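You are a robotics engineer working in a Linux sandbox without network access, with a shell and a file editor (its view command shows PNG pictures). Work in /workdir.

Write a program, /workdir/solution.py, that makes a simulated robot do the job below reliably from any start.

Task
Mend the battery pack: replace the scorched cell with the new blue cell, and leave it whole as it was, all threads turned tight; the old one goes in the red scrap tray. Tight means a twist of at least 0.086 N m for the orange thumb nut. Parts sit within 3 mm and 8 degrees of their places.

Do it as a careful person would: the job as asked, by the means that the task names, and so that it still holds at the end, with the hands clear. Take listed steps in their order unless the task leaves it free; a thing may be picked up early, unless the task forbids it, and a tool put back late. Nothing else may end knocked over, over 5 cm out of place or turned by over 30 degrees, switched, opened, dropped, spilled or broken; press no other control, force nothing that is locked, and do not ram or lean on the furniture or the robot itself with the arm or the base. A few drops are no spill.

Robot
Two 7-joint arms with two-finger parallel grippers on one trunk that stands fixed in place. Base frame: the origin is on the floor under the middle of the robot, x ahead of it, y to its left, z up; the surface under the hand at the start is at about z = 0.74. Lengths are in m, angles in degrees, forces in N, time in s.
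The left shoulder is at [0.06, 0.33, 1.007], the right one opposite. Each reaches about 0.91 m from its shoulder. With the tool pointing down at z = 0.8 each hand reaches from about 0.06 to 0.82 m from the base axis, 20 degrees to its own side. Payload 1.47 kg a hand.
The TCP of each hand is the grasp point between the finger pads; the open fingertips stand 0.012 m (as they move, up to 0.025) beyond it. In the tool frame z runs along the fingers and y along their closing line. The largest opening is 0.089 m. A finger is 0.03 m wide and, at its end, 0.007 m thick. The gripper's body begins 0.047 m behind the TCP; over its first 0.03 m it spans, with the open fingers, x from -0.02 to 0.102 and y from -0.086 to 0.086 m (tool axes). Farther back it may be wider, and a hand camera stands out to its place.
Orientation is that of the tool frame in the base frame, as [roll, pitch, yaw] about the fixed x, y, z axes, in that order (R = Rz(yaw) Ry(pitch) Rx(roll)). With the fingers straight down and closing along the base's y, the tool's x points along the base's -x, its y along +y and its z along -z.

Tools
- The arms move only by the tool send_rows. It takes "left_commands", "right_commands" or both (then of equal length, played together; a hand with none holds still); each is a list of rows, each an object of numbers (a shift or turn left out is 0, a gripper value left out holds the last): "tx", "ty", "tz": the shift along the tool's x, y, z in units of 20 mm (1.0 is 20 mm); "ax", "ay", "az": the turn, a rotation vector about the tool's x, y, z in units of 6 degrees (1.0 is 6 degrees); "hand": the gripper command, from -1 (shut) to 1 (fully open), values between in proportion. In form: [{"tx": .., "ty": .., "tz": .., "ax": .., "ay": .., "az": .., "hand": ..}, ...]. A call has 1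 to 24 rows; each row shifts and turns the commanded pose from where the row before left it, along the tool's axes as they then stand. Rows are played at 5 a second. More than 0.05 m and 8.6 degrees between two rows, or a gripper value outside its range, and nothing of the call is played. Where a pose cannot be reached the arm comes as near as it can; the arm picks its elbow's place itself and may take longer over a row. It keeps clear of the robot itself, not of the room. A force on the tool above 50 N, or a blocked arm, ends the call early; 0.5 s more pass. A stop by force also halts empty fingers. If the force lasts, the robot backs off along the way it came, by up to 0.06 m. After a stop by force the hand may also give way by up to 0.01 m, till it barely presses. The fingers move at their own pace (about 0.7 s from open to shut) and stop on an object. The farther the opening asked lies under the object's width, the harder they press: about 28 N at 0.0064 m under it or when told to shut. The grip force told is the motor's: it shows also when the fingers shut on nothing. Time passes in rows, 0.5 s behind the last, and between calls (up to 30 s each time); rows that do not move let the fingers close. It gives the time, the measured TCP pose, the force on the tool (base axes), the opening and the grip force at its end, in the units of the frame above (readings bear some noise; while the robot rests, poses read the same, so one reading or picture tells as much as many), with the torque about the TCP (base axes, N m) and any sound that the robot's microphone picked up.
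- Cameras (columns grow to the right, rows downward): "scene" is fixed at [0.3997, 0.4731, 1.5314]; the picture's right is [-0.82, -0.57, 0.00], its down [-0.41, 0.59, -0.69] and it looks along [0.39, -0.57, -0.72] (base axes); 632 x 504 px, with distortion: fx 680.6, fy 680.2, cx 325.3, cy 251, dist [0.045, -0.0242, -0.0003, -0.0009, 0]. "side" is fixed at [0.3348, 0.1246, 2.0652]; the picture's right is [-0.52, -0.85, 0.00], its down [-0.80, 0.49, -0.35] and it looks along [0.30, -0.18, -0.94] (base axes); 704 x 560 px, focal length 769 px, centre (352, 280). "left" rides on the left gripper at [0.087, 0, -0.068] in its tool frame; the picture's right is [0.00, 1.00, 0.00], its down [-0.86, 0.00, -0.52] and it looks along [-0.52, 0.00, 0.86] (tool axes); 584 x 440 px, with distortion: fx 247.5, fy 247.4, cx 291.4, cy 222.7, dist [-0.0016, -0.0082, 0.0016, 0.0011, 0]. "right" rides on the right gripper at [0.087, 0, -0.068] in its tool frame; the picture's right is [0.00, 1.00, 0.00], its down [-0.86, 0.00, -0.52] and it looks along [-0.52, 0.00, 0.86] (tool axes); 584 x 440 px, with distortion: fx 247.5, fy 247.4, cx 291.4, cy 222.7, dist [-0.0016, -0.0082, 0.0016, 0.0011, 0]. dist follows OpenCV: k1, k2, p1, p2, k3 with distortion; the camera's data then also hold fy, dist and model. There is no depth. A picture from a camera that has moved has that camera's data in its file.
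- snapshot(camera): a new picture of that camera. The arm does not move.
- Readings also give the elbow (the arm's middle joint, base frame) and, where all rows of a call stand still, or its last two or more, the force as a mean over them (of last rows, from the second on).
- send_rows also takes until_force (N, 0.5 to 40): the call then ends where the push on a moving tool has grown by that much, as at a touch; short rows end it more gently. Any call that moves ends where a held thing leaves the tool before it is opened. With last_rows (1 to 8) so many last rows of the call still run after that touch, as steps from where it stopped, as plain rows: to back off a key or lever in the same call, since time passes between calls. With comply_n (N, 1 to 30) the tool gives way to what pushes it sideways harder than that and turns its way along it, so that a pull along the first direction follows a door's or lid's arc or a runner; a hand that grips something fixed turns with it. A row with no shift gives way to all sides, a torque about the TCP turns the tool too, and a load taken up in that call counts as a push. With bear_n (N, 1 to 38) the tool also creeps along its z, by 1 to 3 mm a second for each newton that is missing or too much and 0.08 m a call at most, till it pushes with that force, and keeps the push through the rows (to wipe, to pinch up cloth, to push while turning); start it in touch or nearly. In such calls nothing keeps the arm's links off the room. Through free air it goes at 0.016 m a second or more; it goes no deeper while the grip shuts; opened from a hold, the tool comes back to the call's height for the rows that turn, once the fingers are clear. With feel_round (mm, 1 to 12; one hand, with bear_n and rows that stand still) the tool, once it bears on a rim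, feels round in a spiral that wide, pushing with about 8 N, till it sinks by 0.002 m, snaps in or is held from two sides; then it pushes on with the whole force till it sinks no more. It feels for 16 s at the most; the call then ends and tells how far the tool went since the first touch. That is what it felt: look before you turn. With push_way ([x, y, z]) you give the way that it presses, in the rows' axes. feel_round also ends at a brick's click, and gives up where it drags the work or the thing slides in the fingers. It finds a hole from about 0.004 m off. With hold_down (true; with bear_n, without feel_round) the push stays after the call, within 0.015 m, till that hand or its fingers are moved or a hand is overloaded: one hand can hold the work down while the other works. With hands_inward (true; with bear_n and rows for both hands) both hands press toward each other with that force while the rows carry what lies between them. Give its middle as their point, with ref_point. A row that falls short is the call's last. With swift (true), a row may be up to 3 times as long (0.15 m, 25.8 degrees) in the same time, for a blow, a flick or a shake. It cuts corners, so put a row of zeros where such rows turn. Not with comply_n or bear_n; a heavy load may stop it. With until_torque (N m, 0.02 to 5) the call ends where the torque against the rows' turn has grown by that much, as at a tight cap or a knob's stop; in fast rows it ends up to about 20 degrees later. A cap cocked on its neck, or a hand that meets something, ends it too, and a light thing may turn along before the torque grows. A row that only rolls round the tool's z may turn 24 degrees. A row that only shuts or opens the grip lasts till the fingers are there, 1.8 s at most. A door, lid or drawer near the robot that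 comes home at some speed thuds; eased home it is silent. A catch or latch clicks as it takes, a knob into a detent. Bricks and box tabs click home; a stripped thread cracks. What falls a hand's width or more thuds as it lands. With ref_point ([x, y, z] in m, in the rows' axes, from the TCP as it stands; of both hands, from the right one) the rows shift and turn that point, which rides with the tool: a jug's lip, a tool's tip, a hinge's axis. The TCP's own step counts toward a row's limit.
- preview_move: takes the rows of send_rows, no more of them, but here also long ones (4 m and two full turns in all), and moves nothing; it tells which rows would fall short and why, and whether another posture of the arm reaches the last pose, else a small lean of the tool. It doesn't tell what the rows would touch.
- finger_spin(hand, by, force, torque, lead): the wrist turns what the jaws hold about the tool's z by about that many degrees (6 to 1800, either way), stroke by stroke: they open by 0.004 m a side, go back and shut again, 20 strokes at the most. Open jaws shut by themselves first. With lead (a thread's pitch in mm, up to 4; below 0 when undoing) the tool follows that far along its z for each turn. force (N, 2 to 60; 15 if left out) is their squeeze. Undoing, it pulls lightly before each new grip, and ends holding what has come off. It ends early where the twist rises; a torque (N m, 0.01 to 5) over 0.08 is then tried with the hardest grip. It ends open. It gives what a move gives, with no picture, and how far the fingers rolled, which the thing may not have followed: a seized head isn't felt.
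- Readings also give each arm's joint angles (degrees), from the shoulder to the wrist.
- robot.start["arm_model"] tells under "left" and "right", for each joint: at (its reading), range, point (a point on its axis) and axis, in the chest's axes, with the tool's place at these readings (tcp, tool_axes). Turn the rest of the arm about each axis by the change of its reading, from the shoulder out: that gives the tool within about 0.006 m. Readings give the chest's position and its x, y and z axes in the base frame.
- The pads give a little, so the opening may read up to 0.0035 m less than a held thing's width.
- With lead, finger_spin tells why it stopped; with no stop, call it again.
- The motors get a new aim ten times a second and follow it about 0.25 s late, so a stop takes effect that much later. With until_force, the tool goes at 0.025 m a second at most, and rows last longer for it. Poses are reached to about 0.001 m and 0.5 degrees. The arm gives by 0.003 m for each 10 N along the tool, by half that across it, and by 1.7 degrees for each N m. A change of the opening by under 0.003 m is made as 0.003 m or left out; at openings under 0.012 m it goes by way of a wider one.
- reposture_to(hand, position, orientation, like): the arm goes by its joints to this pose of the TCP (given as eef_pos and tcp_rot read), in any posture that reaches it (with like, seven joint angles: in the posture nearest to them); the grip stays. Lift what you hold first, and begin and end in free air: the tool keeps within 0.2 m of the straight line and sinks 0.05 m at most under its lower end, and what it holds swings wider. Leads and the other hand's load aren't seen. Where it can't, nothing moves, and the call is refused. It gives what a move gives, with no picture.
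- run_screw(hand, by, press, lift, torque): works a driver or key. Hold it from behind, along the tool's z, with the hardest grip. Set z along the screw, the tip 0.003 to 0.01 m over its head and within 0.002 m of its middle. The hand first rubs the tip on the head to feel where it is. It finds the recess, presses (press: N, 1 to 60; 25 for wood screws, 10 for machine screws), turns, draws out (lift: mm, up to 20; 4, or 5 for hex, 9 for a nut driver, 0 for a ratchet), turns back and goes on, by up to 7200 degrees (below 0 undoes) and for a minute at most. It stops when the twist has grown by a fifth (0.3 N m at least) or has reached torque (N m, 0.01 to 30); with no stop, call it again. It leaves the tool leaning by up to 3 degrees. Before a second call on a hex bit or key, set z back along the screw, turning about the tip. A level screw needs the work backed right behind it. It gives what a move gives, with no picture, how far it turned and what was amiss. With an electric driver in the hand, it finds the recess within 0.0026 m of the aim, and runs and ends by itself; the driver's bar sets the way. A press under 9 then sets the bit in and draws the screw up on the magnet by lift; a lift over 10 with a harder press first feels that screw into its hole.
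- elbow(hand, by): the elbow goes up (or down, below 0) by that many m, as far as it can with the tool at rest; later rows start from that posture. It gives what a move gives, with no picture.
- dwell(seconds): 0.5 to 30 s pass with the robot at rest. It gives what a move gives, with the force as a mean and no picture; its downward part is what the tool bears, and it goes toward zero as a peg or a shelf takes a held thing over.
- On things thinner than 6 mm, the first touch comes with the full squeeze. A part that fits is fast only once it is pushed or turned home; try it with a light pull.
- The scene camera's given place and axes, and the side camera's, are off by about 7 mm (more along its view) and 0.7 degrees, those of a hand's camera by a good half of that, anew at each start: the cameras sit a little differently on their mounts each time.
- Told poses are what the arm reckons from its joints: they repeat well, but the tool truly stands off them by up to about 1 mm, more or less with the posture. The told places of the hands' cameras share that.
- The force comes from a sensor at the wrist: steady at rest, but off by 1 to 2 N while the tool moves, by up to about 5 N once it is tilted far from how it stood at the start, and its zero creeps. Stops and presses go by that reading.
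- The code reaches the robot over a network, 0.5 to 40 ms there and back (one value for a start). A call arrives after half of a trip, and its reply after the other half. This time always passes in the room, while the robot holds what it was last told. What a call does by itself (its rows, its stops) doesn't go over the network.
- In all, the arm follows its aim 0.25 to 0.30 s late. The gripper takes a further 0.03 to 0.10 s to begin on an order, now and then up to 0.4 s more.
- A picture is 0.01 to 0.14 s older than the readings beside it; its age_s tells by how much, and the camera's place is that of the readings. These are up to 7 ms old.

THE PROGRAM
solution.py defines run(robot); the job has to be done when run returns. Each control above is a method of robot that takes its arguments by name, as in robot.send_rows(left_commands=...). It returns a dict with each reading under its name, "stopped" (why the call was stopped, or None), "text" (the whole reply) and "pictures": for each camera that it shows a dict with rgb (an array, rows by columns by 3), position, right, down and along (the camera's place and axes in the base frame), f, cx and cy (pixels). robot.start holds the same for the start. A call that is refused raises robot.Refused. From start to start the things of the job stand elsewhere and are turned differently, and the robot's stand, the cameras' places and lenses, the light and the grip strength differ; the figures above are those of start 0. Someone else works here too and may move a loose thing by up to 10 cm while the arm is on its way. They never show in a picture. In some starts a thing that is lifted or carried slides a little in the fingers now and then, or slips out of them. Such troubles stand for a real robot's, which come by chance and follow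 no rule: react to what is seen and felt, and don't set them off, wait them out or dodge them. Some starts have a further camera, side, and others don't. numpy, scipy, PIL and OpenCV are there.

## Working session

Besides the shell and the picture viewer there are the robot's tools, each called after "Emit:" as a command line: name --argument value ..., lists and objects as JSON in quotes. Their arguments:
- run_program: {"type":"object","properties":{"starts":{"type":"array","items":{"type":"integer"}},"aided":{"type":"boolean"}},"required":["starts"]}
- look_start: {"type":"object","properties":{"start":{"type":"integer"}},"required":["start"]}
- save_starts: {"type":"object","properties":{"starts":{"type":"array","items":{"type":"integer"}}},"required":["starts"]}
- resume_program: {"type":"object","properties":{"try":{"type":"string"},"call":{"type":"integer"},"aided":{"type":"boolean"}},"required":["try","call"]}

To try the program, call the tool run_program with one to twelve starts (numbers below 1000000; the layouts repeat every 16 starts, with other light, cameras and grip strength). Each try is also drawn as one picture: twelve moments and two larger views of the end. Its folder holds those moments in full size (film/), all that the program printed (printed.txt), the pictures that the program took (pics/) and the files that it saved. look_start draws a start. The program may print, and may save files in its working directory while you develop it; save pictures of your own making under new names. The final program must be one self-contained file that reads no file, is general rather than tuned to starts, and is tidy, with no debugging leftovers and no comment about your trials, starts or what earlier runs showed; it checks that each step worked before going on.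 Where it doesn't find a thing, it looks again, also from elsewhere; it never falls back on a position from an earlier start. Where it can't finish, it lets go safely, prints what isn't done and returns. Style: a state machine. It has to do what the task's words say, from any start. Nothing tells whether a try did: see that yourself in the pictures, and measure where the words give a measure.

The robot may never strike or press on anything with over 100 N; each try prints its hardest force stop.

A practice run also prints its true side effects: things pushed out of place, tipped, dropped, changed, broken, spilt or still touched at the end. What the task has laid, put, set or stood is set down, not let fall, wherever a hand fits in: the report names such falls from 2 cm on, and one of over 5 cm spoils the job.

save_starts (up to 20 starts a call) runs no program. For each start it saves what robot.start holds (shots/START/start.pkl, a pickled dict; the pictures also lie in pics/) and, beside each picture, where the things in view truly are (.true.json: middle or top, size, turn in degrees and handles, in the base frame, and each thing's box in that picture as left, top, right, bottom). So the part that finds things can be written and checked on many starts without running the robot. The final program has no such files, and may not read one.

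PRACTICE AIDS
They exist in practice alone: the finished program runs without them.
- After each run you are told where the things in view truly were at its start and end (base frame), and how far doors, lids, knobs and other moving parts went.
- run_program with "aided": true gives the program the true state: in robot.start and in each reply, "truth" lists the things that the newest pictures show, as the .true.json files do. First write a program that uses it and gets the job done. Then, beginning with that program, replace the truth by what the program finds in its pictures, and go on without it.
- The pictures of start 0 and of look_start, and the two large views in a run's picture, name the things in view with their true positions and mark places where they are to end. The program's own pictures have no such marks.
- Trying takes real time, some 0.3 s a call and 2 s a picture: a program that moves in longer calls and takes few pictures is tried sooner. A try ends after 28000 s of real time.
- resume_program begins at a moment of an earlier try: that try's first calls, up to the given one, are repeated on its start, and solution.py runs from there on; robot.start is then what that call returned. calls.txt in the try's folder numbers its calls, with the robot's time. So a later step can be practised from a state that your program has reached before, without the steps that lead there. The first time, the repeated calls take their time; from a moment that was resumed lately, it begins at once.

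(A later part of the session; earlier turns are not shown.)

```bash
        if thing.pose is not None:
            x, y = thing.pose[:2, 3]
            arm = min(arms, key=lambda arm: arm.stretch(hand_pose((x, y, 1.0), 0.0)))
            plan += [(arm, arm.drawn_in(hand_pose((x, y, 1.0), heading * arm.sign)))
                     for heading in (-160.0, -70.0, 100.0)]
        for arm, pose in plan + [(arm, pose) for arm in arms for pose in self.stations(arm)]:
            self.use(arm).travel(pose)
            if arm.held is None:
                arm.fingers(MAX_OPENING)
            if self.spot(arm.look(), thing):
                return
        raise Setback(f"the {thing.name} can't be found")

    def calibrate(self, arm):
        """Find how the camera sits on the hand from views all round the closed pack."""
        self.use(arm)
        views, start = [], self.holder.pose
        for heading, height in zip(np.linspace(-158.0, 134.0, 7) * arm.sign,
                                   (0.97, 0.91, 0.94, 0.91, 0.94, 0.91, 0.93)):
            pose = hand_pose((*start[:2, 3], height), heading) @ frame((0.015, 0.0, 0.0))
            arm.travel(arm.drawn_in(pose))
            views.append(arm.look())
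        pieces = self.holder.pieces + [Piece(transform(nut.seat, nut.pieces[0].points), "orange")
                                       for nut in self.nuts]
        start = raised(start, TABLE - start[2, 3])
        for reach in (16.0, 4.0):
            result = fit(views, pieces, start, ON_TABLE,
                         lambda pose, view: placed(pose @ self.cover.seat, self.cover.boxes),
                         reach, calibrate=True)
            start = result.pose
            for view in views:
                view.mount = result.mount
        if not result.holds():
            self.search(self.holder)
            raise Setback("the views of the pack don't agree")
        self.holder.pose, arm.mount, arm.calibrated = result.pose, result.mount, True
        return views

    def mat_evidence(self, view):
        return evidence(view, np.where(view.masks["mat"], 1.0, -1.0), self.grid, TABLE,
                        self.standing() + self.in_hand(view))

    def room_at(self, pose, thing):
        """The width of bare mat round a thing's footprint."""
        room = cv2.distanceTransform(np.pad(self.bare, 1).astype(np.uint8), cv2.DIST_L2, 3)[1:-1, 1:-1]
        cells = (transform(pose, box_points(thing.boxes[0]))[:, :2] - self.grid[0, 0]) / MAP_STEP
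        cells = np.clip(np.round(cells).astype(int), 0, np.array(room.shape) - 1)
        return room[cells[:, 0], cells[:, 1]].min() * MAP_STEP

    def check_grasp(self, arm, view):
        """Measure how the held thing sits in the fingers now."""
        thing, expected = arm.held, view.tool @ arm.grasp

        def attempt(start, slack, reach):
            return fit([view], thing.pieces, start, slack, reach=reach, axes=view.tool[:3, :3])

        result = attempt(expected, IN_FINGERS, 6.0)
        if not result.holds(support=0.75):
            slides = [frame((x, 0.0, z)) @ turn("y", pitch) for x in (-0.005, 0.0, 0.005)
                      for z in (0.0, 0.006) for pitch in (-8.0, 0.0, 8.0)]
            result = max([result] + [attempt(view.tool @ slide @ arm.grasp, IN_FINGERS, 10.0)
                                     for slide in slides], key=lambda result: result.support)
        if not result.holds(support=0.45):
            raise Setback(f"the {thing.name} can't be made out between the fingers")
        if np.linalg.norm(result.pose[:3, 3] - expected[:3, 3]) < 0.002:
            result = attempt(expected, IN_FINGERS * (0.25, 1.0, 0.1, 1.0, 0.1, 1.0), 4.0)
        arm.grasp = inverse(view.tool) @ result.pose


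def tray_boxes(tray):
    """The four walls of a tray."""
    half = np.array([tray.length, tray.width]) / 2
    return [Box(turn("z", side), np.array([*low, 0.0]), np.array([*half, tray.height]))
            for side in (0.0, 180.0) for low in (half * (1, -1) - (0.003, 0), half * (-1, 1) - (0, 0.003))]


def clearance(tool, opening, obstacles):
    """The least distance from the hand to a set of points."""
    near = obstacles[np.linalg.norm(obstacles - tool[:3, 3], axis=1) < 0.22]
    boxes = placed(tool, finger_boxes(opening) + [palm_box(0.11)])
    return min(box_distance(box, near).min() for box in boxes) if len(near) else 0.1


# -------------------------------------------------------------------------------- handling

class Handler:
    """Picking things up, setting them down and fitting them into the pack."""

    def __init__(self, bench):
        self.bench = bench

    def grips(self, thing, pose, pitch, in_pack):
        """The tool poses that grip a thing standing at `pose`."""
        free = thing.round and not (in_pack and thing not in self.bench.nuts)
        return [pose @ hand_pose((0.0, 0.0, thing.grip_height + 0.0003 * pitch), heading, pitch)
                for heading in np.arange(0.0, 360.0, 15.0 if free else 180.0)]

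    def choose_grip(self, thing, onward):
        """The arm and the grip, in the thing's frame, that suit both ends of its way best.

        `onward(arm, grasp)` tells the stretch needed where the thing is to go."""
        bench, pose = self.bench, self.bench.pose_of(thing)
        obstacles, choices = bench.obstacles(thing), []
        for pitch in (0.0, 10.0, 20.0) if thing in (bench.new_cell, bench.old_cell) else (0.0,):
            for tool in self.grips(thing, pose, pitch, thing.place is Place.PACK):
                room = 0.02 if thing.place is Place.PACK else clearance(tool, thing.opening, obstacles)
                for arm in bench.arms:
                    if room > 0.002 and arm.reaches(tool, MAX_STRETCH + 0.012):
                        there = onward(arm, inverse(tool) @ pose)
                        cost = (max(arm.stretch(tool), there, 0.56) + 10 * max(0.0, there - MAX_STRETCH)
                                + 0.002 * pitch + 4 * max(0.0, 0.02 - room) + 0.01 * arm.stretch(tool)
                                + 0.00002 * abs(arm.sign * arm.heading(tool) + 120.0))
                        choices.append((cost, arm, inverse(pose) @ tool))
        if not choices:
            raise Setback(f"no hand can get at the {thing.name}")
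        return min(choices, key=lambda choice: choice[0])[1:]

    def pack_vantage(self, arm, tool):
        """A pose beside the pack, near the tool pose given, with the plate in plain view."""
        pose = self.bench.holder.pose
        across = pose[:3, 1] * np.sign(pose[:3, 1] @ (arm.shoulder - pose[:3, 3]))
        position = (*(pose[:3, 3] + 0.075 * across)[:2], max(arm.carry_height, 0.92))
        poses = [hand_pose(position, yaw_of(pose) + side) for side in (0.0, 180.0)]
        return arm.drawn_in(min(poses, key=lambda pose: abs(arm.heading(pose) - arm.heading(tool))
                                + 1000 * (not arm.reaches(pose, 1.0))))

    def close_in(self, arm, target, tool_for):
        """Look at a standing thing from two sides, ending at the pose `tool_for()` over it.

        Returns the last view, or None if the thing wasn't where it was expected."""
        bench, before, tool = self.bench, target.pose, tool_for()
        if target is bench.holder:
            vantage = self.pack_vantage(arm, tool)
        else:
            heading = arm.heading(tool)
            vantage = arm.drawn_in(hand_pose((*tool[:2, 3], max(arm.carry_height, tool[2, 3] + 0.04)),
                                             heading - np.sign(heading) * 70.0))
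        arm.travel(vantage)
        views = [arm.look()]
        if not bench.spot(views[0], target):
            bench.search(target)
            return None
        if apart(target.pose, before) > 0.02:
            return None
        if arm.held is not None:
            bench.check_grasp(arm, views[0])
        arm.travel(arm.drawn_in(tool_for()))
        views.append(arm.look())
        result = bench.fit_standing(views, target, target.pose)
        if not result.holds(support=0.55):
            return None
        target.pose = result.pose
        return views[1]

    def hover_height(self, thing):
        """How far over its grip the hand waits, with the fingertips clear of everything."""
        top = STUD_TOP + 0.005 - thing.seat[2, 3] if thing.place is Place.PACK else thing.height
        return top + 0.040 - thing.grip_height

    def reach_for(self, thing, onward=lambda arm, grasp: 0.0):
        """Bring a hand's open fingers round a thing; returns the arm."""
        bench = self.bench
        target = bench.holder if thing.place is Place.PACK else thing
        if target.pose is None or abs(target.pose[2, 3] - TABLE) > 0.01:
            bench.search(target)
        for _ in range(5):
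            arm, grip = self.choose_grip(thing, onward)
            bench.use(arm).fingers(thing.opening)
            if self.close_in(arm, target, lambda: raised(bench.pose_of(thing) @ grip, self.hover_height(thing))):
                tool = bench.pose_of(thing) @ grip
                arm.move(raised(tool, self.hover_height(thing) - 0.008))
                arm.feel(tool, force=4.0)
                if arm.pose[2, 3] - tool[2, 3] < 0.002:
                    return arm
                arm.move(raised(tool, self.hover_height(thing)), step=0.01)
        raise Setback(f"the fingers can't be brought round the {thing.name}")

    def grip(self, arm, thing, squeeze=0.0):
        """Shut the fingers on a thing and check that it is between them."""
        arm.fingers(squeeze)
        if abs(arm.opening - thing.width) > 0.004:
            arm.fingers(thing.opening)
            raise Setback(f"the fingers missed the {thing.name}")

    def hold(self, arm, thing):
        """Note that the gripped thing now goes with the hand, centred by the fingers."""
        pose = self.bench.pose_of(thing)
        heading = arm.heading(arm.pose)
        if not thing.round:
            heading += 180.0 * (pose[:2, 0] @ arm.pose[:2, 0] < 0)
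        arm.grasp = inverse(arm.pose) @ frame(pose[:3, 3]) @ turn("z", heading)
        arm.grasp[1, 3] = 0.0
        arm.held, thing.place = thing, Place.HAND

    def take(self, thing, onward=lambda arm, grasp: 0.0):
        """Pick a thing up from the table or out of the pack; returns the arm."""
        bench = self.bench
        in_pack = thing.place is Place.PACK
        rise = (STUD_TOP + 0.006 - thing.seat[2, 3]) if in_pack else 0.02
        arm = self.reach_for(thing, onward)
        self.grip(arm, thing)
        self.hold(arm, thing)
        top = raised(arm.pose, rise)
        for _ in range(3):
            if not arm.feel(top, force=6.0):
                return arm
        self.lower(arm, arm.pose @ frame((0.0, 0.0, rise - (top - arm.pose)[2, 3])))
        self.let_go(arm, Place.PACK if in_pack else Place.TABLE)
        raise Setback(f"the {thing.name} doesn't come free")

    def lower(self, arm, tool, force=3.0):
        """Lower the hand until what it holds is borne; returns how far above `tool` that is."""
        for _ in range(3):
            before = arm.pose[2, 3]
            touched = arm.feel(raised(tool, -0.003), force, step=0.003)
            gap = arm.pose[2, 3] - tool[2, 3]
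            if not touched or gap < 0.002 or before - arm.pose[2, 3] < 0.001:
                break
        return gap

    def let_go(self, arm, place):
        """Open the fingers and lift them clear."""
        thing, pose = arm.held, arm.pose @ arm.grasp
        arm.held, thing.place = None, place
        floor = TABLE + (TRAY_FLOOR if place is Place.SCRAP else 0.0)
        thing.pose = frame((*pose[:2, 3], floor)) @ turn("z", yaw_of(pose))
        arm.fingers(thing.opening)
        arm.move(arm.drawn_in(raised(arm.pose, self.hover_height(thing))), step=0.012)

    def set_down(self, arm, pose, place):
        """Stand the held thing at a pose and see that it stays there."""
        bench, thing = self.bench, arm.held
        tool = pose @ inverse(arm.grasp)
        arm.travel(arm.drawn_in(raised(tool, 0.035)))
        arm.move(raised(tool, 0.012), step=0.01)
        if self.lower(arm, tool) > 0.005:
            arm.move(arm.drawn_in(raised(tool, 0.05)), step=0.01)
            raise Setback(f"something is in the way of the {thing.name}")
        self.let_go(arm, place)

    def parking_spot(self, arm, arms):
        """A bare spot near the pack for the held thing, where all the arms given get at it."""
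        bench, thing = self.bench, arm.held
        obstacles = bench.obstacles(thing)
        wish = bench.holder.pose[:2, 3] + (-0.15, 0.10 * arm.sign)
        spots = bench.grid[::8, ::8][bench.bare[::8, ::8]]
        flip = 180.0 * (arm.grasp[0, 0] < 0)
        headings = np.array([-150.0, -90.0, 90.0] if thing.round else [-90.0, 90.0, -155.0]) * arm.sign
        for margin in (1.0, 0.5):
            for x, y in spots[np.argsort(np.linalg.norm(spots - wish, axis=1))][:500]:
                for heading in headings:
                    pose = frame((x, y, TABLE)) @ turn("z", heading + flip)
                    tool = pose @ inverse(arm.grasp)
                    if (x > 0.32 and arm.reaches(tool) and all(each.stretch(tool) < 0.60 for each in arms)
                            and box_distance(placed(pose, thing.boxes)[0], obstacles).min() > 0.05 * margin
                            and clearance(tool, thing.opening, obstacles) > 0.015 * margin
                            and bench.room_at(pose, thing) > 0.03 * margin):
                        return pose
        raise Setback(f"there is no room on the table for the {thing.name}")

    def park(self, arm, arms=None):
        """Stand the held thing on a bare spot of the table."""
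        bench, thing = self.bench, arm.held
        for _ in range(3):
            pose = self.parking_spot(arm, arms or [arm])
            tool = pose @ inverse(arm.grasp)
            arm.travel(raised(tool, arm.carry_height - tool[2, 3]))
            view = arm.look()
            bench.check_grasp(arm, view)
            taken = cv2.erode((bench.mat_evidence(view) < -0.5).astype(np.uint8), np.ones((5, 5), np.uint8))
            bench.bare &= (taken == 0) | (np.linalg.norm(bench.grid - pose[:2, 3], axis=-1) > 0.11)
            if bench.room_at(pose, thing) > 0.012:
                break
        self.set_down(arm, pose, Place.TABLE)
        if not bench.spot(arm.look(), thing):
            raise Setback(f"the {thing.name} didn't stay where it was put")

    def seat_pose(self, arm, thing, grasp, lift=0.0):
        """The tool pose that brings a thing, held as `grasp`, to its seat in the pack."""
        seat = raised(self.bench.holder.pose @ thing.seat, lift)
        if thing in self.bench.nuts:
            poses = [frame(seat[:3, 3]) @ turn("z", -150.0 * arm.sign)]
        else:
            poses = [seat @ turn("z", side) for side in ((0.0, 180.0) if thing.round else (0.0,))]
        tools = [pose @ inverse(grasp) for pose in poses]
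        return min(tools, key=lambda tool: round(arm.stretch(tool), 3) + 10 * (not arm.reaches(tool, 1.0))
                   + 1e-6 * arm.sign * arm.heading(tool))

    def seat_stretch(self, thing):
        def onward(arm, grasp):
            if thing.round:
                grasp = grasp @ turn("z", yaw_of(inverse(grasp)))
            tool = self.seat_pose(arm, thing, grasp)
            return arm.stretch(tool) if arm.reaches(tool, 1.0) else 1.0
        return onward

    def install(self, thing, mouth, lift=0.0):
        """Fetch a thing and lower it onto its seat; `mouth` is the height, over that, at which it
        meets its guide. Returns the arm, still holding it."""
        bench = self.bench
        arm = self.take(thing, self.seat_stretch(thing))
        if self.seat_stretch(thing)(arm, arm.grasp) > MAX_STRETCH + 0.012:
            self.park(arm, bench.arms)
            arm = self.take(thing, self.seat_stretch(thing))
        clear = STUD_TOP + 0.006 - thing.seat[2, 3] - lift

        def tool_at(height, shift=(0.0, 0.0)):
            return frame((*shift, 0.0)) @ self.seat_pose(arm, thing, arm.grasp, lift + height)

        for shift in ((0.0, 0.0), (0.0, 0.0), (0.001, 0.0), (-0.001, 0.0), (0.0, 0.001), (0.0, -0.001)):
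            view = self.close_in(arm, bench.holder, lambda: tool_at(clear))
            if view is None:
                continue
            bench.check_grasp(arm, view)
            arm.move(tool_at(clear, shift))
            if clear - mouth > 0.012:
                arm.feel(tool_at(mouth + 0.005, shift), force=3.0)
            gap = self.lower(arm, tool_at(0.0, shift))
            if 0.0025 < gap < mouth + 0.003:
                arm.play([{"tx": 0.0}] * 15, bear_n=4.0, comply_n=1.0)
                gap = self.lower(arm, raised(arm.pose, tool_at(0.0)[2, 3] - arm.pose[2, 3]))
            if gap <= 0.0025:
                return arm
            arm.feel(raised(arm.pose, clear - gap), force=8.0)
        raise Setback(f"the {thing.name} doesn't go onto its seat")

E
cat > src/e_fsm.py <<'E'

# --------------------------------------------------------------------------- state machine

class State(Enum):
    SURVEY = "finding the pack"
    CALIBRATE = "calibrating the hand cameras"
    UNDO_NUT = "taking the thumb nuts off"
    LIFT_COVER = "lifting the cover off"
    LIFT_BOARD = "lifting the contact board off"
    INSPECT_CELLS = "finding the scorched cell"
    SCRAP_CELL = "putting the scorched cell in the scrap tray"
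    FIT_CELL = "fitting the new cell"
    FIT_BOARD = "refitting the contact board"
    FIT_COVER = "refitting the cover"
    FIT_NUT = "putting the thumb nuts back on"
    TIGHTEN_NUT = "tightening the thumb nuts"
    CHECK = "checking the mended pack"
    DONE = "done"


class Job:
    """Each state has a method of its name that does the step and returns the next state."""

    TRIES_PER_STATE = 6
    STROKE = 240.0
    LIGHT_SQUEEZE = 0.014       # an opening at which the fingers press a nut with about 12 N
    SEATING_TORQUE = 0.05
    FINAL_TORQUE = 0.16         # well over the 0.086 N m asked for, as the sensor is noisy

    def __init__(self, robot):
        self.robot = robot
        self.bench = Bench(robot)
        self.handler = Handler(self.bench)
        self.views = {}
        self.tight = []

    def run(self):
        state, setbacks = State.SURVEY, dict.fromkeys(State, 0)
        while state is not State.DONE:
            try:
                self.empty_hands()
                state = getattr(self, state.name.lower())()
            except (Setback, self.robot.Refused) as setback:
                print(f"Setback while {state.value}: {setback}.")
                setbacks[state] += 1
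                if setbacks[state] >= self.TRIES_PER_STATE:
                    self.give_up(state)
                    return
        print("The pack is mended and the scorched cell is in the scrap tray.")

    def empty_hands(self):
        for arm in self.bench.arms:
            if arm.held is not None:
                self.handler.park(arm)

    def give_up(self, state):
        for arm in self.bench.arms:
            try:
                if arm.held is not None:
                    self.handler.park(arm)
                arm.stand_by()
            except (Setback, self.robot.Refused) as setback:
                print(f"While letting go: {setback}.")
        states = list(State)
        print("Not done: " + "; ".join(step.value for step in states[states.index(state):-1]) + ".")

    def survey(self):
        bench = self.bench
        for arm in bench.arms:
            self.views[arm] = []
            for pose in bench.stations(arm)[:2]:
                bench.use(arm).travel(pose)
                self.views[arm].append(arm.look())
        if not any(bench.spot(view, bench.holder) for arm in bench.arms[::-1] for view in self.views[arm]):
            bench.search(bench.holder)
        return State.CALIBRATE

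    def calibrate(self):
        bench = self.bench
        for arm in bench.arms[::-1]:
            if not arm.calibrated:
                self.views[arm] += bench.calibrate(arm)
        views = []
        for arm in bench.arms:
            for view in self.views[arm]:
                view.mount = arm.mount
                views.append(view)
                bench.bare |= bench.mat_evidence(view) > 0.5
        bench.bare = cv2.morphologyEx(bench.bare.astype(np.uint8), cv2.MORPH_CLOSE, np.ones((3, 3), np.uint8)) > 0
        for thing in (bench.new_cell, bench.scrap):
            if not any(bench.spot(view, thing) for view in views):
                bench.search(thing)
        return State.UNDO_NUT

    def stroke_pose(self, arm, nut, rise, clockwise):
        """The tool on a nut that stands `rise` over its seat, at the start of a stroke."""
        ends = sorted(np.array([-150.0, -150.0 + self.STROKE]) * arm.sign)
        position = self.bench.pose_of(nut)[:3, 3] + (0.0, 0.0, nut.grip_height + rise)
        return hand_pose(position, ends[1] if clockwise else ends[0])

    def regrip(self, arm, nut, rise, clockwise, squeeze):
        """Open, turn back to the start of a stroke, and grip the nut again on its axis."""
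        tool = self.stroke_pose(arm, nut, rise, clockwise)
        arm.fingers(nut.opening)
        back = arm.heading(arm.pose) - arm.heading(tool)
        if abs(back) > 8.0:
            arm.roll(back)
        arm.move(tool)
        self.handler.grip(arm, nut, squeeze)

    def undo_nut(self):
        bench, handler = self.bench, self.handler
        mounted = [nut for nut in bench.nuts if nut.place is Place.PACK]
        if not mounted:
            return State.LIFT_COVER
        nut = mounted[0]
        arm = handler.reach_for(nut)
        advance = THREAD_PITCH * self.STROKE / 360.0
        for stroke in range(1, 20):
            rise = min(THREAD_LENGTH, (stroke - 1) * advance)
            self.regrip(arm, nut, rise, clockwise=False, squeeze=0.0)
            arm.roll(-self.STROKE, feed=-min(advance, THREAD_LENGTH - rise))
            if stroke * advance > THREAD_LENGTH + THREAD_PITCH / 2:
                handler.hold(arm, nut)
                arm.grasp = raised(inverse(hand_pose((0.0, 0.0, nut.grip_height), 0.0)), 0.0)
                if not arm.feel(raised(arm.pose, 0.016), force=3.5, step=0.002):
                    handler.park(arm)
                    return State.UNDO_NUT
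                arm.held, nut.place = None, Place.PACK
        arm.fingers(nut.opening)
        raise Setback("the thumb nut doesn't come off")

    def lift_off(self, part):
        if part.place is Place.PACK:
            self.handler.park(self.handler.take(part))

    def lift_cover(self):
        self.lift_off(self.bench.cover)
        return State.LIFT_BOARD

    def lift_board(self):
        self.lift_off(self.bench.board)
        return State.INSPECT_CELLS

    def cell_tops(self):
        """The brightness of each socket's cell top, seen from over the open pack."""
        bench = self.bench
        arm = min(bench.arms, key=lambda arm: arm.stretch(hand_pose(bench.holder.pose[:3, 3], 0.0)))
        bench.use(arm).travel(arm.drawn_in(hand_pose((*bench.holder.pose[:2, 3], 0.92), -155.0 * arm.sign)))
        arm.fingers(MAX_OPENING)
        view = arm.look()
        if not bench.spot(view, bench.holder):
            bench.search(bench.holder)
            raise Setback("the pack has moved")
        caps = [transform(bench.holder.pose @ frame((x, 0.0, PLATE_TOP)), rod(0.011, 0.064, 0.064))
                for x in SOCKETS_X]
        if not view.sees(np.vstack(caps)).all():
            raise Setback("the cells aren't all in view")
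        return np.array([np.median(view.values(view.image[..., 1], cap)) for cap in caps])

    def inspect_cells(self):
        bench = self.bench
        tops = self.cell_tops()
        darkest, next_darkest = np.sort(tops)[:2]
        if darkest > 0.65 * next_darkest:
            raise Setback("no cell stands out as scorched")
        bench.old_cell.seat = bench.new_cell.seat = frame((SOCKETS_X[tops.argmin()], 0.0, PLATE_TOP))
        bench.old_cell.place = Place.PACK
        return State.SCRAP_CELL

    def scrap_pose(self, arm, grasp):
        """The tool pose that stands the held cell in the scrap tray, as near its middle as it reaches."""
        tray = self.bench.scrap.pose
        choices = []
        for x in (0.0, -0.03, 0.03):
            for y in (0.0, -0.018, 0.018):
                position = transform(tray, (x, y, TRAY_FLOOR))
                for heading in np.arange(-150.0, 135.0, 15.0) * arm.sign:
                    tool = frame(position) @ turn("z", heading) @ inverse(grasp)
                    choices.append((max(arm.stretch(tool), 0.60) + 0.5 * np.hypot(x, y)
                                    + 1e-5 * arm.sign * heading, tool))
        return min(choices, key=lambda choice: choice[0])[1]

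    def scrap_cell(self):
        bench, handler, cell = self.bench, self.handler, self.bench.old_cell

        def onward(arm, grasp):
            return arm.stretch(self.scrap_pose(arm, grasp @ turn("z", yaw_of(inverse(grasp)))))

        arm = handler.take(cell, onward)
        if onward(arm, arm.grasp) > MAX_STRETCH + 0.012:
            handler.park(arm, bench.arms)
            arm = handler.take(cell, onward)
        for _ in range(4):
            if handler.close_in(arm, bench.scrap, lambda: raised(self.scrap_pose(arm, arm.grasp), 0.06)):
                handler.set_down(arm, self.scrap_pose(arm, arm.grasp) @ arm.grasp, Place.SCRAP)
                return State.FIT_CELL
        raise Setback("the scrap tray can't be made out")

    def fit_cell(self):
        self.handler.let_go(self.handler.install(self.bench.new_cell, mouth=0.0135), Place.PACK)
        tops = self.cell_tops()
        if tops.min() < 0.65 * np.median(tops):
            raise Setback("the new cell doesn't show in its socket")
        return State.FIT_BOARD

    def fit_board(self):
        self.handler.let_go(self.handler.install(self.bench.board, mouth=0.030), Place.PACK)
        return State.FIT_COVER

    def fit_cover(self):
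        self.handler.let_go(self.handler.install(self.bench.cover, mouth=0.019), Place.PACK)
        return State.FIT_NUT

    def fit_nut(self):
        bench, handler = self.bench, self.handler
        loose = [nut for nut in bench.nuts[::-1] if nut.place is not Place.PACK]
        if not loose:
            return State.TIGHTEN_NUT
        nut = loose[0]
        arm = handler.install(nut, mouth=0.010, lift=THREAD_LENGTH)
        arm.held, nut.place = None, Place.PACK
        advance = THREAD_PITCH * self.STROKE / 360.0
        for stroke in range(16):
            self.regrip(arm, nut, max(0.0, THREAD_LENGTH - stroke * advance), True, self.LIGHT_SQUEEZE)
            if arm.roll(self.STROKE, feed=advance, until_torque=self.SEATING_TORQUE):
                break
        arm.fingers(nut.opening)
        arm.move(arm.drawn_in(raised(arm.pose, 0.03)), step=0.012)
        return State.FIT_NUT

    def tighten_nut(self):
        bench, handler = self.bench, self.handler
        loose = [nut for nut in bench.nuts if nut not in self.tight]
        if not loose:
            return State.CHECK
        nut = loose[0]
        arm = handler.reach_for(nut)
        stops = 0
        for _ in range(6):
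            self.regrip(arm, nut, 0.0, clockwise=True, squeeze=0.0)
            stops += bool(arm.roll(72.0, step=3.0, until_torque=self.FINAL_TORQUE))
            if stops == 2:
                self.tight.append(nut)
                break
        arm.fingers(nut.opening)
        arm.move(arm.drawn_in(raised(arm.pose, 0.03)), step=0.012)
        if nut not in self.tight:
            raise Setback("the thumb nut doesn't come tight")
        return State.TIGHTEN_NUT

    def check(self):
        for arm in self.bench.arms:
            arm.stand_by()
        return State.DONE


def run(robot):
    Job(robot).run()
E
python - <<'E'
s=open('/workdir/src/b_vision.py').read()
s=s.replace("blockers=lambda pose: ()","blockers=lambda pose, view: ()").replace("measure(view, camera, pieces, trial, blockers(trial), span)","measure(view, camera, pieces, trial,\n                                                     blockers(trial, view), span)")
s=s.replace('''            support.append(np.mean(np.abs(offsets) < 0.9) if len(offsets) else 0.0)
''','''            if share > 0.08:
                support.append(np.mean(np.abs(offsets) < 0.9))
''').replace("min(support), max(visible))","min(support, default=0.0), max(visible))")
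open('/workdir/src/b_vision.py','w').write(s)
s=open('/workdir/dev/tv.py').read().replace("def pack_block(T)","def pack_block(T,view=None)"); open('/workdir/dev/tv.py','w').write(s)
E
cat > dev/hook.py <<'E'


# ===== development hook (not part of the final program) =====
import pickle as _pickle, sys as _sys, time as _time, traceback as _tb
np.set_printoptions(precision=2, suppress=True, linewidth=200)
_LOG = None; _TRUTH = []; _N = [0, 0]; _CTX = []
def _log(*a):
    print(*a, file=_LOG); _LOG.flush()
def _stack():
    f = _sys._getframe(2); out = []
    while f:
        n = f.f_code.co_name
        if not n.startswith(('_', '<')) and n not in ('run', 'play', 'call'): out.append(n)
        if n == 'run': break
        f = f.f_back
    return '/'.join(out[::-1])
class _Proxy:
    def __init__(s, robot): s._r = robot; s.start = robot.start; s.Refused = robot.Refused; s._last = robot.start
    def __getattr__(s, name):
        def call(**k):
            r = getattr(s._r, name)(**k); _N[0] += 1
            if 'truth' in r and r['truth']: _TRUTH[:] = r['truth']
            if name == 'snapshot':
                if SAVE:
                    side = k['camera']; arm = [a for a in _JOB.bench.arms if a.side == side][0]
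                    d = dict(r); d['tag'] = _stack(); d['state'] = {a: b for a, b in s._last.items() if a not in ('pictures', 'truth')}
                    d['mount'] = arm.mount; d['grasp'] = arm.grasp if arm.held else None; d['held'] = arm.held.name if arm.held else None
                    d['things'] = [(t.name, t.place.name, t.pose, t.seat) for t in [_JOB.bench.holder, _JOB.bench.scrap] + _JOB.bench.parts]
                    _pickle.dump(d, open('snap%03d_%s.pkl' % (_N[1], d['tag'].split('/')[0]), 'wb'))
                _log('#%d SNAP %d %s' % (_N[0], _N[1], _stack())); _N[1] += 1
            elif 'left_eef_pos' in r:
                s._last = r; h = 'left' if 'left_commands' in k or k.get('hand') == 'left' else 'right'
                o = {a: b for a, b in k.items() if 'commands' not in a}
                err = ''
                if _CTX: err = 'err %s' % ((np.array(r[h + '_eef_pos']) - _CTX.pop()[:3, 3]) * 1e3); _CTX.clear()
                ex = ' '.join(l[:70] for l in r['text'].split('\n') if not l.startswith(('left', 'right', 'chest', 'time')) or 'sound' in l)
                _log('#%d t%.0f %s %s n%d %s %s %s F%s Mz%s w%s g%s %s %s %s' % (_N[0], r['time'], h[0], _stack(), len(k.get(h + '_commands', [])), r[h + '_eef_pos'], r[h + '_tcp_rot'], err, r[h + '_contact_force'], r[h + '_moment'][2], r[h + '_gripper_width'], r[h + '_grip_force'], o or '', ex, 'q7=%d' % r[h + '_joint angles'][6]))
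            return r
        return call
def _true(thing, pose):
    key = {'new cell': 'blue cell'}.get(thing.name, thing.name)
    c = [t for t in _TRUTH if key in t['name'] and 'foot_top_z' in t]
    if not c: return ''
    mid = transform(pose, (0, 0, thing.height / 2 if thing.name != 'cell holder' else 0.0555))
    t = min(c, key=lambda t: np.linalg.norm(np.array(t['centre']) - mid))
    return 'TRUE-ERR %s yaw %.1f tilt %s' % ((mid - t['centre']) * 1e3, 0 if thing.round else (yaw_of(pose) - t['yaw'] + 90) % 180 - 90, t['tilt'])
def _wrap(cls, name, after=None, before=None):
    f = getattr(cls, name)
    def _w(*a, **k):
        b = before(*a, **k) if before else None
        r = f(*a, **k)
        if after: after(r, b, *a, **k)
        return r
    setattr(cls, name, _w)
_wrap(Arm, 'rows_to', before=lambda s, goal, step: _CTX.append(goal))
_wrap(Bench, 'fit_standing', after=lambda r, b, s, views, thing, *a, **k: _log('   fit', thing.name, len(views), 'sup %.2f vis %.2f' % (r.support, r.visible), np.round(r.pose[:3, 3] * 1e3, 1), 'yaw %.1f' % yaw_of(r.pose), _true(thing, r.pose)))
_wrap(Bench, 'check_grasp', before=lambda s, arm, view: arm.grasp.copy(), after=lambda r, b, s, arm, view: _log('   grasp', arm.held.name, 'change', (arm.grasp - b)[:3, 3] * 1e3, Rotation.from_matrix(arm.grasp[:3, :3] @ b[:3, :3].T).as_rotvec(degrees=True), 'now', arm.grasp[:3, 3] * 1e3, _true(arm.held, view.tool @ arm.grasp)))
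_fit0 = fit
def fit(*a, **k):
    r = _fit0(*a, **k)
    if 'axes' in k or k.get('calibrate'):
        d = inverse(a[0][0].tool) @ r.pose; d0 = inverse(a[0][0].tool) @ a[2]
        _log('      f sup %.2f vis %.2f' % (r.support, r.visible), (d - d0)[:3, 3] * 1e3, Rotation.from_matrix(d[:3, :3] @ d0[:3, :3].T).as_rotvec(degrees=True), 'mount %s' % (r.mount[:3, 3] * 1e3) if k.get('calibrate') else '')
    return r
_si = Setback.__init__
def _init(s, *a): _si(s, *a); _log('!!!! SETBACK', *a)
Setback.__init__ = _init
SAVE = True
def run(robot):
    global _LOG, _JOB
    _LOG = open('log.txt', 'w')
    _JOB = Job(_Proxy(robot))
    try: _JOB.run()
    except Exception:
        _log(_tb.format_exc()); print(_tb.format_exc()[-900:])
    print('calls', _N)
E
cat > build.sh <<'E'
#!/bin/bash
cd /workdir
cat src/a_geometry.py src/b_vision.py src/c_arm.py src/d_job.py src/e_fsm.py > solution.py
[ "$1" = final ] || cat dev/hook.py "$@" >> solution.py
python -c "import ast;ast.parse(open('solution.py').read())" && wc -l solution.py
E
chmod +x build.sh; ./build.sh; python -m pyflakes solution.py 2>&1 | head
```

```text
1360 solution.py
python3.13: No module named pyflakes
```

Emit:
run_program --starts '[7]' --aided true

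```text
start 7: the program ran to its end; ended at 728 s after 477 calls; force stops 0; side effects: none; picture: runs/015_start7/film.png
truly, at the start (base frame, m): cell holder middle [0.516, -0.059, 0.795], turned -91.0 degrees; blue cell middle [0.568, 0.15, 0.776], turned 28.0 degrees; pack cover middle [0.516, -0.059, 0.796], turned -91.0 degrees; orange thumb nut middle [0.517, 0.008, 0.846], turned -91.0 degrees; orange thumb nut middle [0.515, -0.126, 0.846], turned -91.0 degrees; red scrap tray top [0.62, -0.245, 0.744], turned -113.0 degrees; pack parts tray middle [0.609, 0.222, 0.748], turned -90.0 degrees; red scrap tray middle [0.62, -0.245, 0.752], turned -113.0 degrees
truly, at the end (base frame, m): cell holder middle [0.516, -0.059, 0.795], turned -90.0 degrees; blue cell middle [0.516, -0.013, 0.788], turned -90.0 degrees; blue cell middle [0.516, -0.036, 0.788], turned -90.0 degrees; blue cell middle [0.516, -0.059, 0.788], turned -90.0 degrees; blue cell middle [0.516, -0.082, 0.788], turned -130.0 degrees; blue cell middle [0.516, -0.105, 0.788], turned -90.0 degrees; contact board middle [0.352, -0.062, 0.745], turned -25.0 degrees; pack cover middle [0.353, -0.239, 0.78], turned -25.0 degrees; orange thumb nut middle [0.362, 0.045, 0.75], turned 154.0 degrees; orange thumb nut middle [0.365, -0.159, 0.75], turned 26.0 degrees; scorched cell middle [0.62, -0.245, 0.776], turned -31.0 degrees; red scrap tray top [0.62, -0.245, 0.744], turned -113.0 degrees; orange workshop t-shirt middle [0.609, -0.538, 0.776], its own corners (two of the hem, then the upper outer ends) [[0.614, -0.458, 0.742], [0.632, -0.534, 0.741], [0.511, -0.555, 0.741], [0.682, -0.478, 0.743]], the middle of its top edge [0.557, -0.629, 0.742], 17% lying open
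Setback while taking the thumb nuts off: the thumb nut can't be made out between the fingers.
Setback while lifting the cover off: the cover didn't stay where it was put.
Setback while refitting the contact board: the fingers can't be brought round the contact board.
Setback while refitting the contact board: the fingers can't be brought round the contact board.
Setback while refitting the contact board: the fingers can't be brought round the contact board.
Setback while refitting the contact board: the fingers can't be brought round the contact board.
Setback while refitting the contact board: the fingers can't be brought round the contact board.
Setback while refitting the contact board: the fingers can't be brought round the contact board.
Not done: refitting the contact board; refitting the cover; putting the thumb nuts back on; tightening the thumb nuts; checking the mended pack.
calls [477, 105]
```

```bash
cd /workdir; wc -l src/*; grep -n -E "SETBACK|grasp |  fit |  f sup" runs/015_start7/log.txt | cut -c1-150 | awk 'NR<95'
```

```text
  207 src/a_geometry.py
  244 src/b_vision.py
  147 src/c_arm.py
  427 src/d_job.py
  259 src/e_fsm.py
 1284 total
11:   fit cell holder 1 sup 1.00 vis 0.55 [517.2 -56.9 739.7] yaw -90.5 TRUE-ERR [1.17 2.13 0.23] yaw 0.5 tilt 0
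26:      f sup 0.99 vis 0.71 [ 0.7  -2.17  0.  ] [-0.    0.   -0.11] mount [ 88.89  -0.64 -69.03]
27:      f sup 0.98 vis 0.71 [ 0.01  0.   -0.  ] [-0.    0.    0.02] mount [ 88.91  -0.61 -69.02]
44:      f sup 0.98 vis 0.71 [ 0.26 -0.    0.  ] [ 0.   -0.    0.64] mount [ 86.71  -1.71 -70.03]
45:      f sup 0.97 vis 0.71 [ 0.01 -0.01  0.  ] [-0.    0.    0.01] mount [ 86.71  -1.71 -70.05]
46:   fit new cell 1 sup 0.97 vis 1.00 [571.9 149.4 740. ] yaw -9.1 TRUE-ERR [ 3.92 -0.59 -3.5 ] yaw 0.0 tilt 0
47:   fit scrap tray 1 sup 0.00 vis 0.22 [922.  26. 740.] yaw -160.0 TRUE-ERR [302. 271.   0.] yaw -47.0 tilt 0
48:   fit scrap tray 1 sup 0.56 vis 0.37 [ 638.9 -236.1  740. ] yaw -23.7 TRUE-ERR [18.9   8.91  0.  ] yaw 89.3 tilt 0
53:   fit cell holder 1 sup 1.00 vis 0.55 [515.2 -58.9 740. ] yaw -91.0 TRUE-ERR [-0.82  0.06  0.49] yaw -0.0 tilt 0
57:   fit cell holder 2 sup 1.00 vis 0.55 [515.  -58.8 740. ] yaw -91.0 TRUE-ERR [-1.01  0.15  0.49] yaw -0.0 tilt 0
120:      f sup 0.12 vis 0.47 [-0.27 -0.95  1.06] [-0.07 -1.38  0.  ] 
121:      f sup 0.00 vis 0.46 [0. 0. 0.] [0. 0. 0.] 
122:      f sup 0.28 vis 0.48 [ 1.71 -0.41  3.61] [-0.04 -2.82  0.  ] 
123:      f sup 0.23 vis 0.46 [ 1.02 -0.33  1.87] [-0.02 -0.92  0.  ] 
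124:      f sup 0.16 vis 0.47 [ 3.22 -0.29 -1.15] [-0.02 -1.21 -0.  ] 
125:      f sup 0.19 vis 0.48 [ 0.13 -1.07  1.67] [-0.07 -1.76  0.  ] 
126:      f sup 0.10 vis 0.48 [-0.26 -0.46 -2.47] [-0.02 -2.78  0.  ] 
127:      f sup 0.25 vis 0.48 [-1.29 -0.09  4.22] [ 0.   -0.68 -0.  ] 
128:      f sup 0.19 vis 0.48 [-1.12 -0.61  1.76] [-0.04 -0.64 -0.  ] 
129:      f sup 0.25 vis 0.47 [-1.94 -0.45  0.18] [-0.05 -0.11  0.01] 
130:      f sup 0.23 vis 0.48 [-1.42 -0.4  -1.13] [-0.02 -0.65 -0.  ] 
131:      f sup 0.19 vis 0.48 [-2.82 -0.21 -2.45] [-0.01 -0.71 -0.  ] 
132:      f sup 0.12 vis 0.48 [-4.37  0.01 -3.54] [ 0.   -0.01 -0.  ] 
133:      f sup 0.23 vis 0.47 [-3.37 -0.73  1.99] [-0.05  0.35 -0.01] 
134:      f sup 0.29 vis 0.49 [-3.81 -0.95 -0.2 ] [-0.07  0.6   0.01] 
135:      f sup 0.25 vis 0.50 [-4.26 -1.7  -0.99] [-0.12 -1.32  0.01] 
136:      f sup 0.25 vis 0.48 [-4.83 -0.34 -2.53] [-0.02  0.77 -0.  ] 
137:      f sup 0.03 vis 0.48 [-0.28 -0.   -0.3 ] [-0.    0.07 -0.  ] 
138:      f sup 0.00 vis 0.48 [0. 0. 0.] [0. 0. 0.] 
139:!!!! SETBACK the thumb nut can't be made out between the fingers
142:      f sup 0.40 vis 0.45 [-2.6   0.19  3.53] [0.01 2.01 0.  ] 
143:      f sup 0.00 vis 0.46 [0. 0. 0.] [0. 0. 0.] 
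144:      f sup 0.30 vis 0.46 [1.34 0.11 4.07] [ 0.01 -0.12  0.  ] 
145:      f sup 0.32 vis 0.47 [ 0.31 -0.01  2.67] [ 0.01 -0.47 -0.  ] 
146:      f sup 0.42 vis 0.48 [1.98 0.18 0.05] [ 0.01 -0.53  0.  ] 
147:      f sup 0.33 vis 0.46 [ 0.58  0.25 -1.22] [ 0.01 -0.52  0.  ] 
148:      f sup 0.30 vis 0.45 [-0.93  0.02 -2.28] [ 0.   -1.71  0.  ] 
149:      f sup 0.34 vis 0.49 [-2.19  0.14  5.39] [0.01 0.19 0.  ] 
150:      f sup 0.27 vis 0.45 [-2.65  0.15  3.53] [0.01 1.9  0.  ] 
151:      f sup 0.26 vis 0.46 [-2.12  0.15  0.54] [ 0.01  1.64 -0.01] 
152:      f sup 0.45 vis 0.48 [-2.23  0.2  -0.45] [0.01 0.52 0.  ] 
153:      f sup 0.33 vis 0.46 [-3.31  0.14 -1.95] [0.   1.23 0.  ] 
154:      f sup 0.27 vis 0.45 [-4.06 -0.03 -3.76] [-0.01  0.2   0.  ] 
155:      f sup 0.39 vis 0.47 [-5.4   0.02  4.21] [-0.    2.31  0.  ] 
156:      f sup 0.42 vis 0.47 [-6.71  0.11  3.05] [0.   3.77 0.01] 
157:      f sup 0.29 vis 0.46 [-5.68  0.13 -0.63] [0. 4. 0.] 
158:      f sup 0.34 vis 0.49 [-6.4   0.18 -0.87] [0.01 1.38 0.  ] 
159:      f sup 0.00 vis 0.48 [0. 0. 0.] [0. 0. 0.] 
160:      f sup 0.00 vis 0.48 [0. 0. 0.] [0. 0. 0.] 
161:   grasp thumb nut change [-6.41  0.2   5.26] [ 0.01 -7.48  0.  ] now [-6.41  0.2  35.26] TRUE-ERR [ 3.88  3.29 -4.12] yaw 0.0 tilt 1
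170:   fit thumb nut 1 sup 0.94 vis 1.00 [362.6  44.9 740. ] yaw -150.4 TRUE-ERR [ 0.57 -0.13 -0.03] yaw 0.0 tilt 0
176:   fit cell holder 1 sup 1.00 vis 0.55 [515.7 -57.9 740. ] yaw -89.5 TRUE-ERR [-0.32  0.14  0.49] yaw 0.5 tilt 0
180:   fit cell holder 2 sup 1.00 vis 0.55 [515.7 -57.9 740. ] yaw -89.6 TRUE-ERR [-0.26  0.08  0.49] yaw 0.4 tilt 0
242:      f sup 0.77 vis 0.46 [-3.07  0.1   2.22] [ 0.01 -2.55 -0.  ] 
243:   grasp thumb nut change [-3.07  0.1   2.22] [ 0.01 -2.55 -0.  ] now [-3.07  0.1  32.22] TRUE-ERR [ 2.9  -1.48 -2.43] yaw 0.0 tilt 0
251:   fit thumb nut 1 sup 0.96 vis 1.00 [ 365.5 -159.3  740. ] yaw 155.9 TRUE-ERR [ 0.5  -0.29 -0.03] yaw 0.0 tilt 0
256:   fit cell holder 1 sup 1.00 vis 0.56 [516.4 -58.6 740. ] yaw -89.7 TRUE-ERR [0.44 0.37 0.51] yaw 0.3 tilt 0
260:   fit cell holder 2 sup 1.00 vis 0.87 [516.3 -58.6 740. ] yaw -89.8 TRUE-ERR [0.32 0.4  0.51] yaw 0.2 tilt 0
269:      f sup 0.48 vis 0.52 [-0.29  0.08  0.72] [-0.01  0.01 -0.01] 
270:      f sup 0.43 vis 0.52 [13.66  0.04  1.35] [ 0.03  7.99 -0.01] 
271:      f sup 0.42 vis 0.51 [1.3  0.06 0.75] [ 0.02  0.03 -0.02] 
272:      f sup 0.48 vis 0.52 [-5.34  0.11  1.51] [-0.04 -7.95 -0.02] 
273:      f sup 0.39 vis 0.46 [  0.64   0.94 -13.98] [ 0.87 -1.71 -2.09] 
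274:      f sup 0.42 vis 0.51 [ 1.53  0.08 -5.22] [ 0.01  0.01 -0.03] 
275:      f sup 0.44 vis 0.52 [-6.31  0.06 -4.39] [ 0.02 -7.91 -0.02] 
276:      f sup 0.43 vis 0.51 [8.27 0.05 1.38] [ 0.02  8.02 -0.01] 
277:      f sup 0.49 vis 0.52 [-0.28  0.14  0.73] [-0.06  0.03 -0.02] 
278:      f sup 0.49 vis 0.52 [-10.3    0.12   1.52] [-0.04 -7.94 -0.02] 
279:      f sup 0.37 vis 0.50 [ 1.38  0.05 -4.5 ] [ 0.04  8.11 -0.03] 
280:      f sup 0.49 vis 0.52 [-0.25  0.11 -5.18] [-0.03  0.05 -0.02] 
281:      f sup 0.48 vis 0.52 [-10.25   0.11  -4.39] [-0.03 -7.91 -0.01] 
282:      f sup 0.41 vis 0.51 [1.33 0.06 1.41] [ 0.02  8.04 -0.02] 
283:      f sup 0.43 vis 0.54 [0.   0.05 0.75] [ 0.02  0.05 -0.01] 
284:      f sup 0.40 vis 0.58 [0.   0.05 1.52] [ 0.02 -7.93 -0.02] 
285:      f sup 0.41 vis 0.51 [ 0.56  0.05 -4.54] [ 0.02  8.05 -0.02] 
286:      f sup 0.43 vis 0.54 [-0.01  0.05 -5.18] [ 0.02  0.06 -0.01] 
287:      f sup 0.40 vis 0.58 [-0.01  0.05 -4.42] [ 0.02 -7.93 -0.01] 
288:      f sup 0.49 vis 0.52 [-0.31  0.06  0.33] [-0.   -0.05  0.01] 
289:   grasp cover change [-0.31  0.06  0.33] [-0.   -0.05  0.01] now [ 0.09  0.06 73.23] TRUE-ERR [ 0.24 -0.04 -0.03] yaw 0.5 tilt 0
297:   fit cover 1 sup 0.65 vis 1.00 [ 354.5 -240.4  739.9] yaw -25.2 TRUE-ERR [ 1.45 -1.44 -0.05] yaw -0.2 tilt 0
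298:   fit cover 1 sup 0.63 vis 1.00 [ 361.  -243.5  740. ] yaw -25.1 TRUE-ERR [ 7.97 -4.51 -0.05] yaw -0.1 tilt 0
299:   fit cover 1 sup 0.39 vis 0.89 [ 403.6 -263.5  740. ] yaw -25.1 TRUE-ERR [ 50.56 -24.48  -0.04] yaw -0.1 tilt 0
300:!!!! SETBACK the cover didn't stay where it was put
305:   fit cell holder 1 sup 1.00 vis 0.61 [515.9 -58.2 740. ] yaw -89.6 TRUE-ERR [-0.06  0.81  0.5 ] yaw 0.4 tilt 0
309:   fit cell holder 2 sup 1.00 vis 0.92 [516.2 -58.5 740. ] yaw -89.7 TRUE-ERR [0.18 0.49 0.5 ] yaw 0.3 tilt 0
317:      f sup 0.97 vis 0.75 [-1.94  0.1   0.68] [ 0.28 -0.15 -0.23] 
318:   grasp contact board change [-1.94  0.1   0.68] [ 0.28 -0.15 -0.23] now [-2.04  0.1  27.48] TRUE-ERR [ 1.96 -0.31 -0.38] yaw 0.2 tilt 0
326:   fit contact board 1 sup 0.99 vis 1.00 [352.8 -62.4 740. ] yaw -24.9 TRUE-ERR [ 0.84 -0.42  0.02] yaw 0.1 tilt 0
331:   fit cell holder 1 sup 1.00 vis 0.61 [516.2 -59.  740. ] yaw -89.6 TRUE-ERR [0.21 0.03 0.5 ] yaw 0.4 tilt 0
335:   fit cell holder 1 sup 1.00 vis 0.62 [515.8 -58.4 740. ] yaw -89.7 TRUE-ERR [-0.21  0.65  0.51] yaw 0.3 tilt 0
339:   fit cell holder 2 sup 1.00 vis 0.94 [516.1 -58.6 740. ] yaw -89.8 TRUE-ERR [0.06 0.36 0.52] yaw 0.2 tilt 0
348:   fit scrap tray 1 sup 0.38 vis 1.00 [ 640.  -235.1  740. ] yaw -23.1 TRUE-ERR [20.02  9.94  0.  ] yaw 89.9 tilt 0
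349:   fit scrap tray 1 sup 0.92 vis 0.88 [ 620.9 -243.   740.1] yaw -113.1 TRUE-ERR [0.9  1.97 0.11] yaw -0.1 tilt 0
350:      f sup 0.94 vis 0.48 [-0.14  0.12 -0.77] [-0.06 -1.04 -0.  ] 
```

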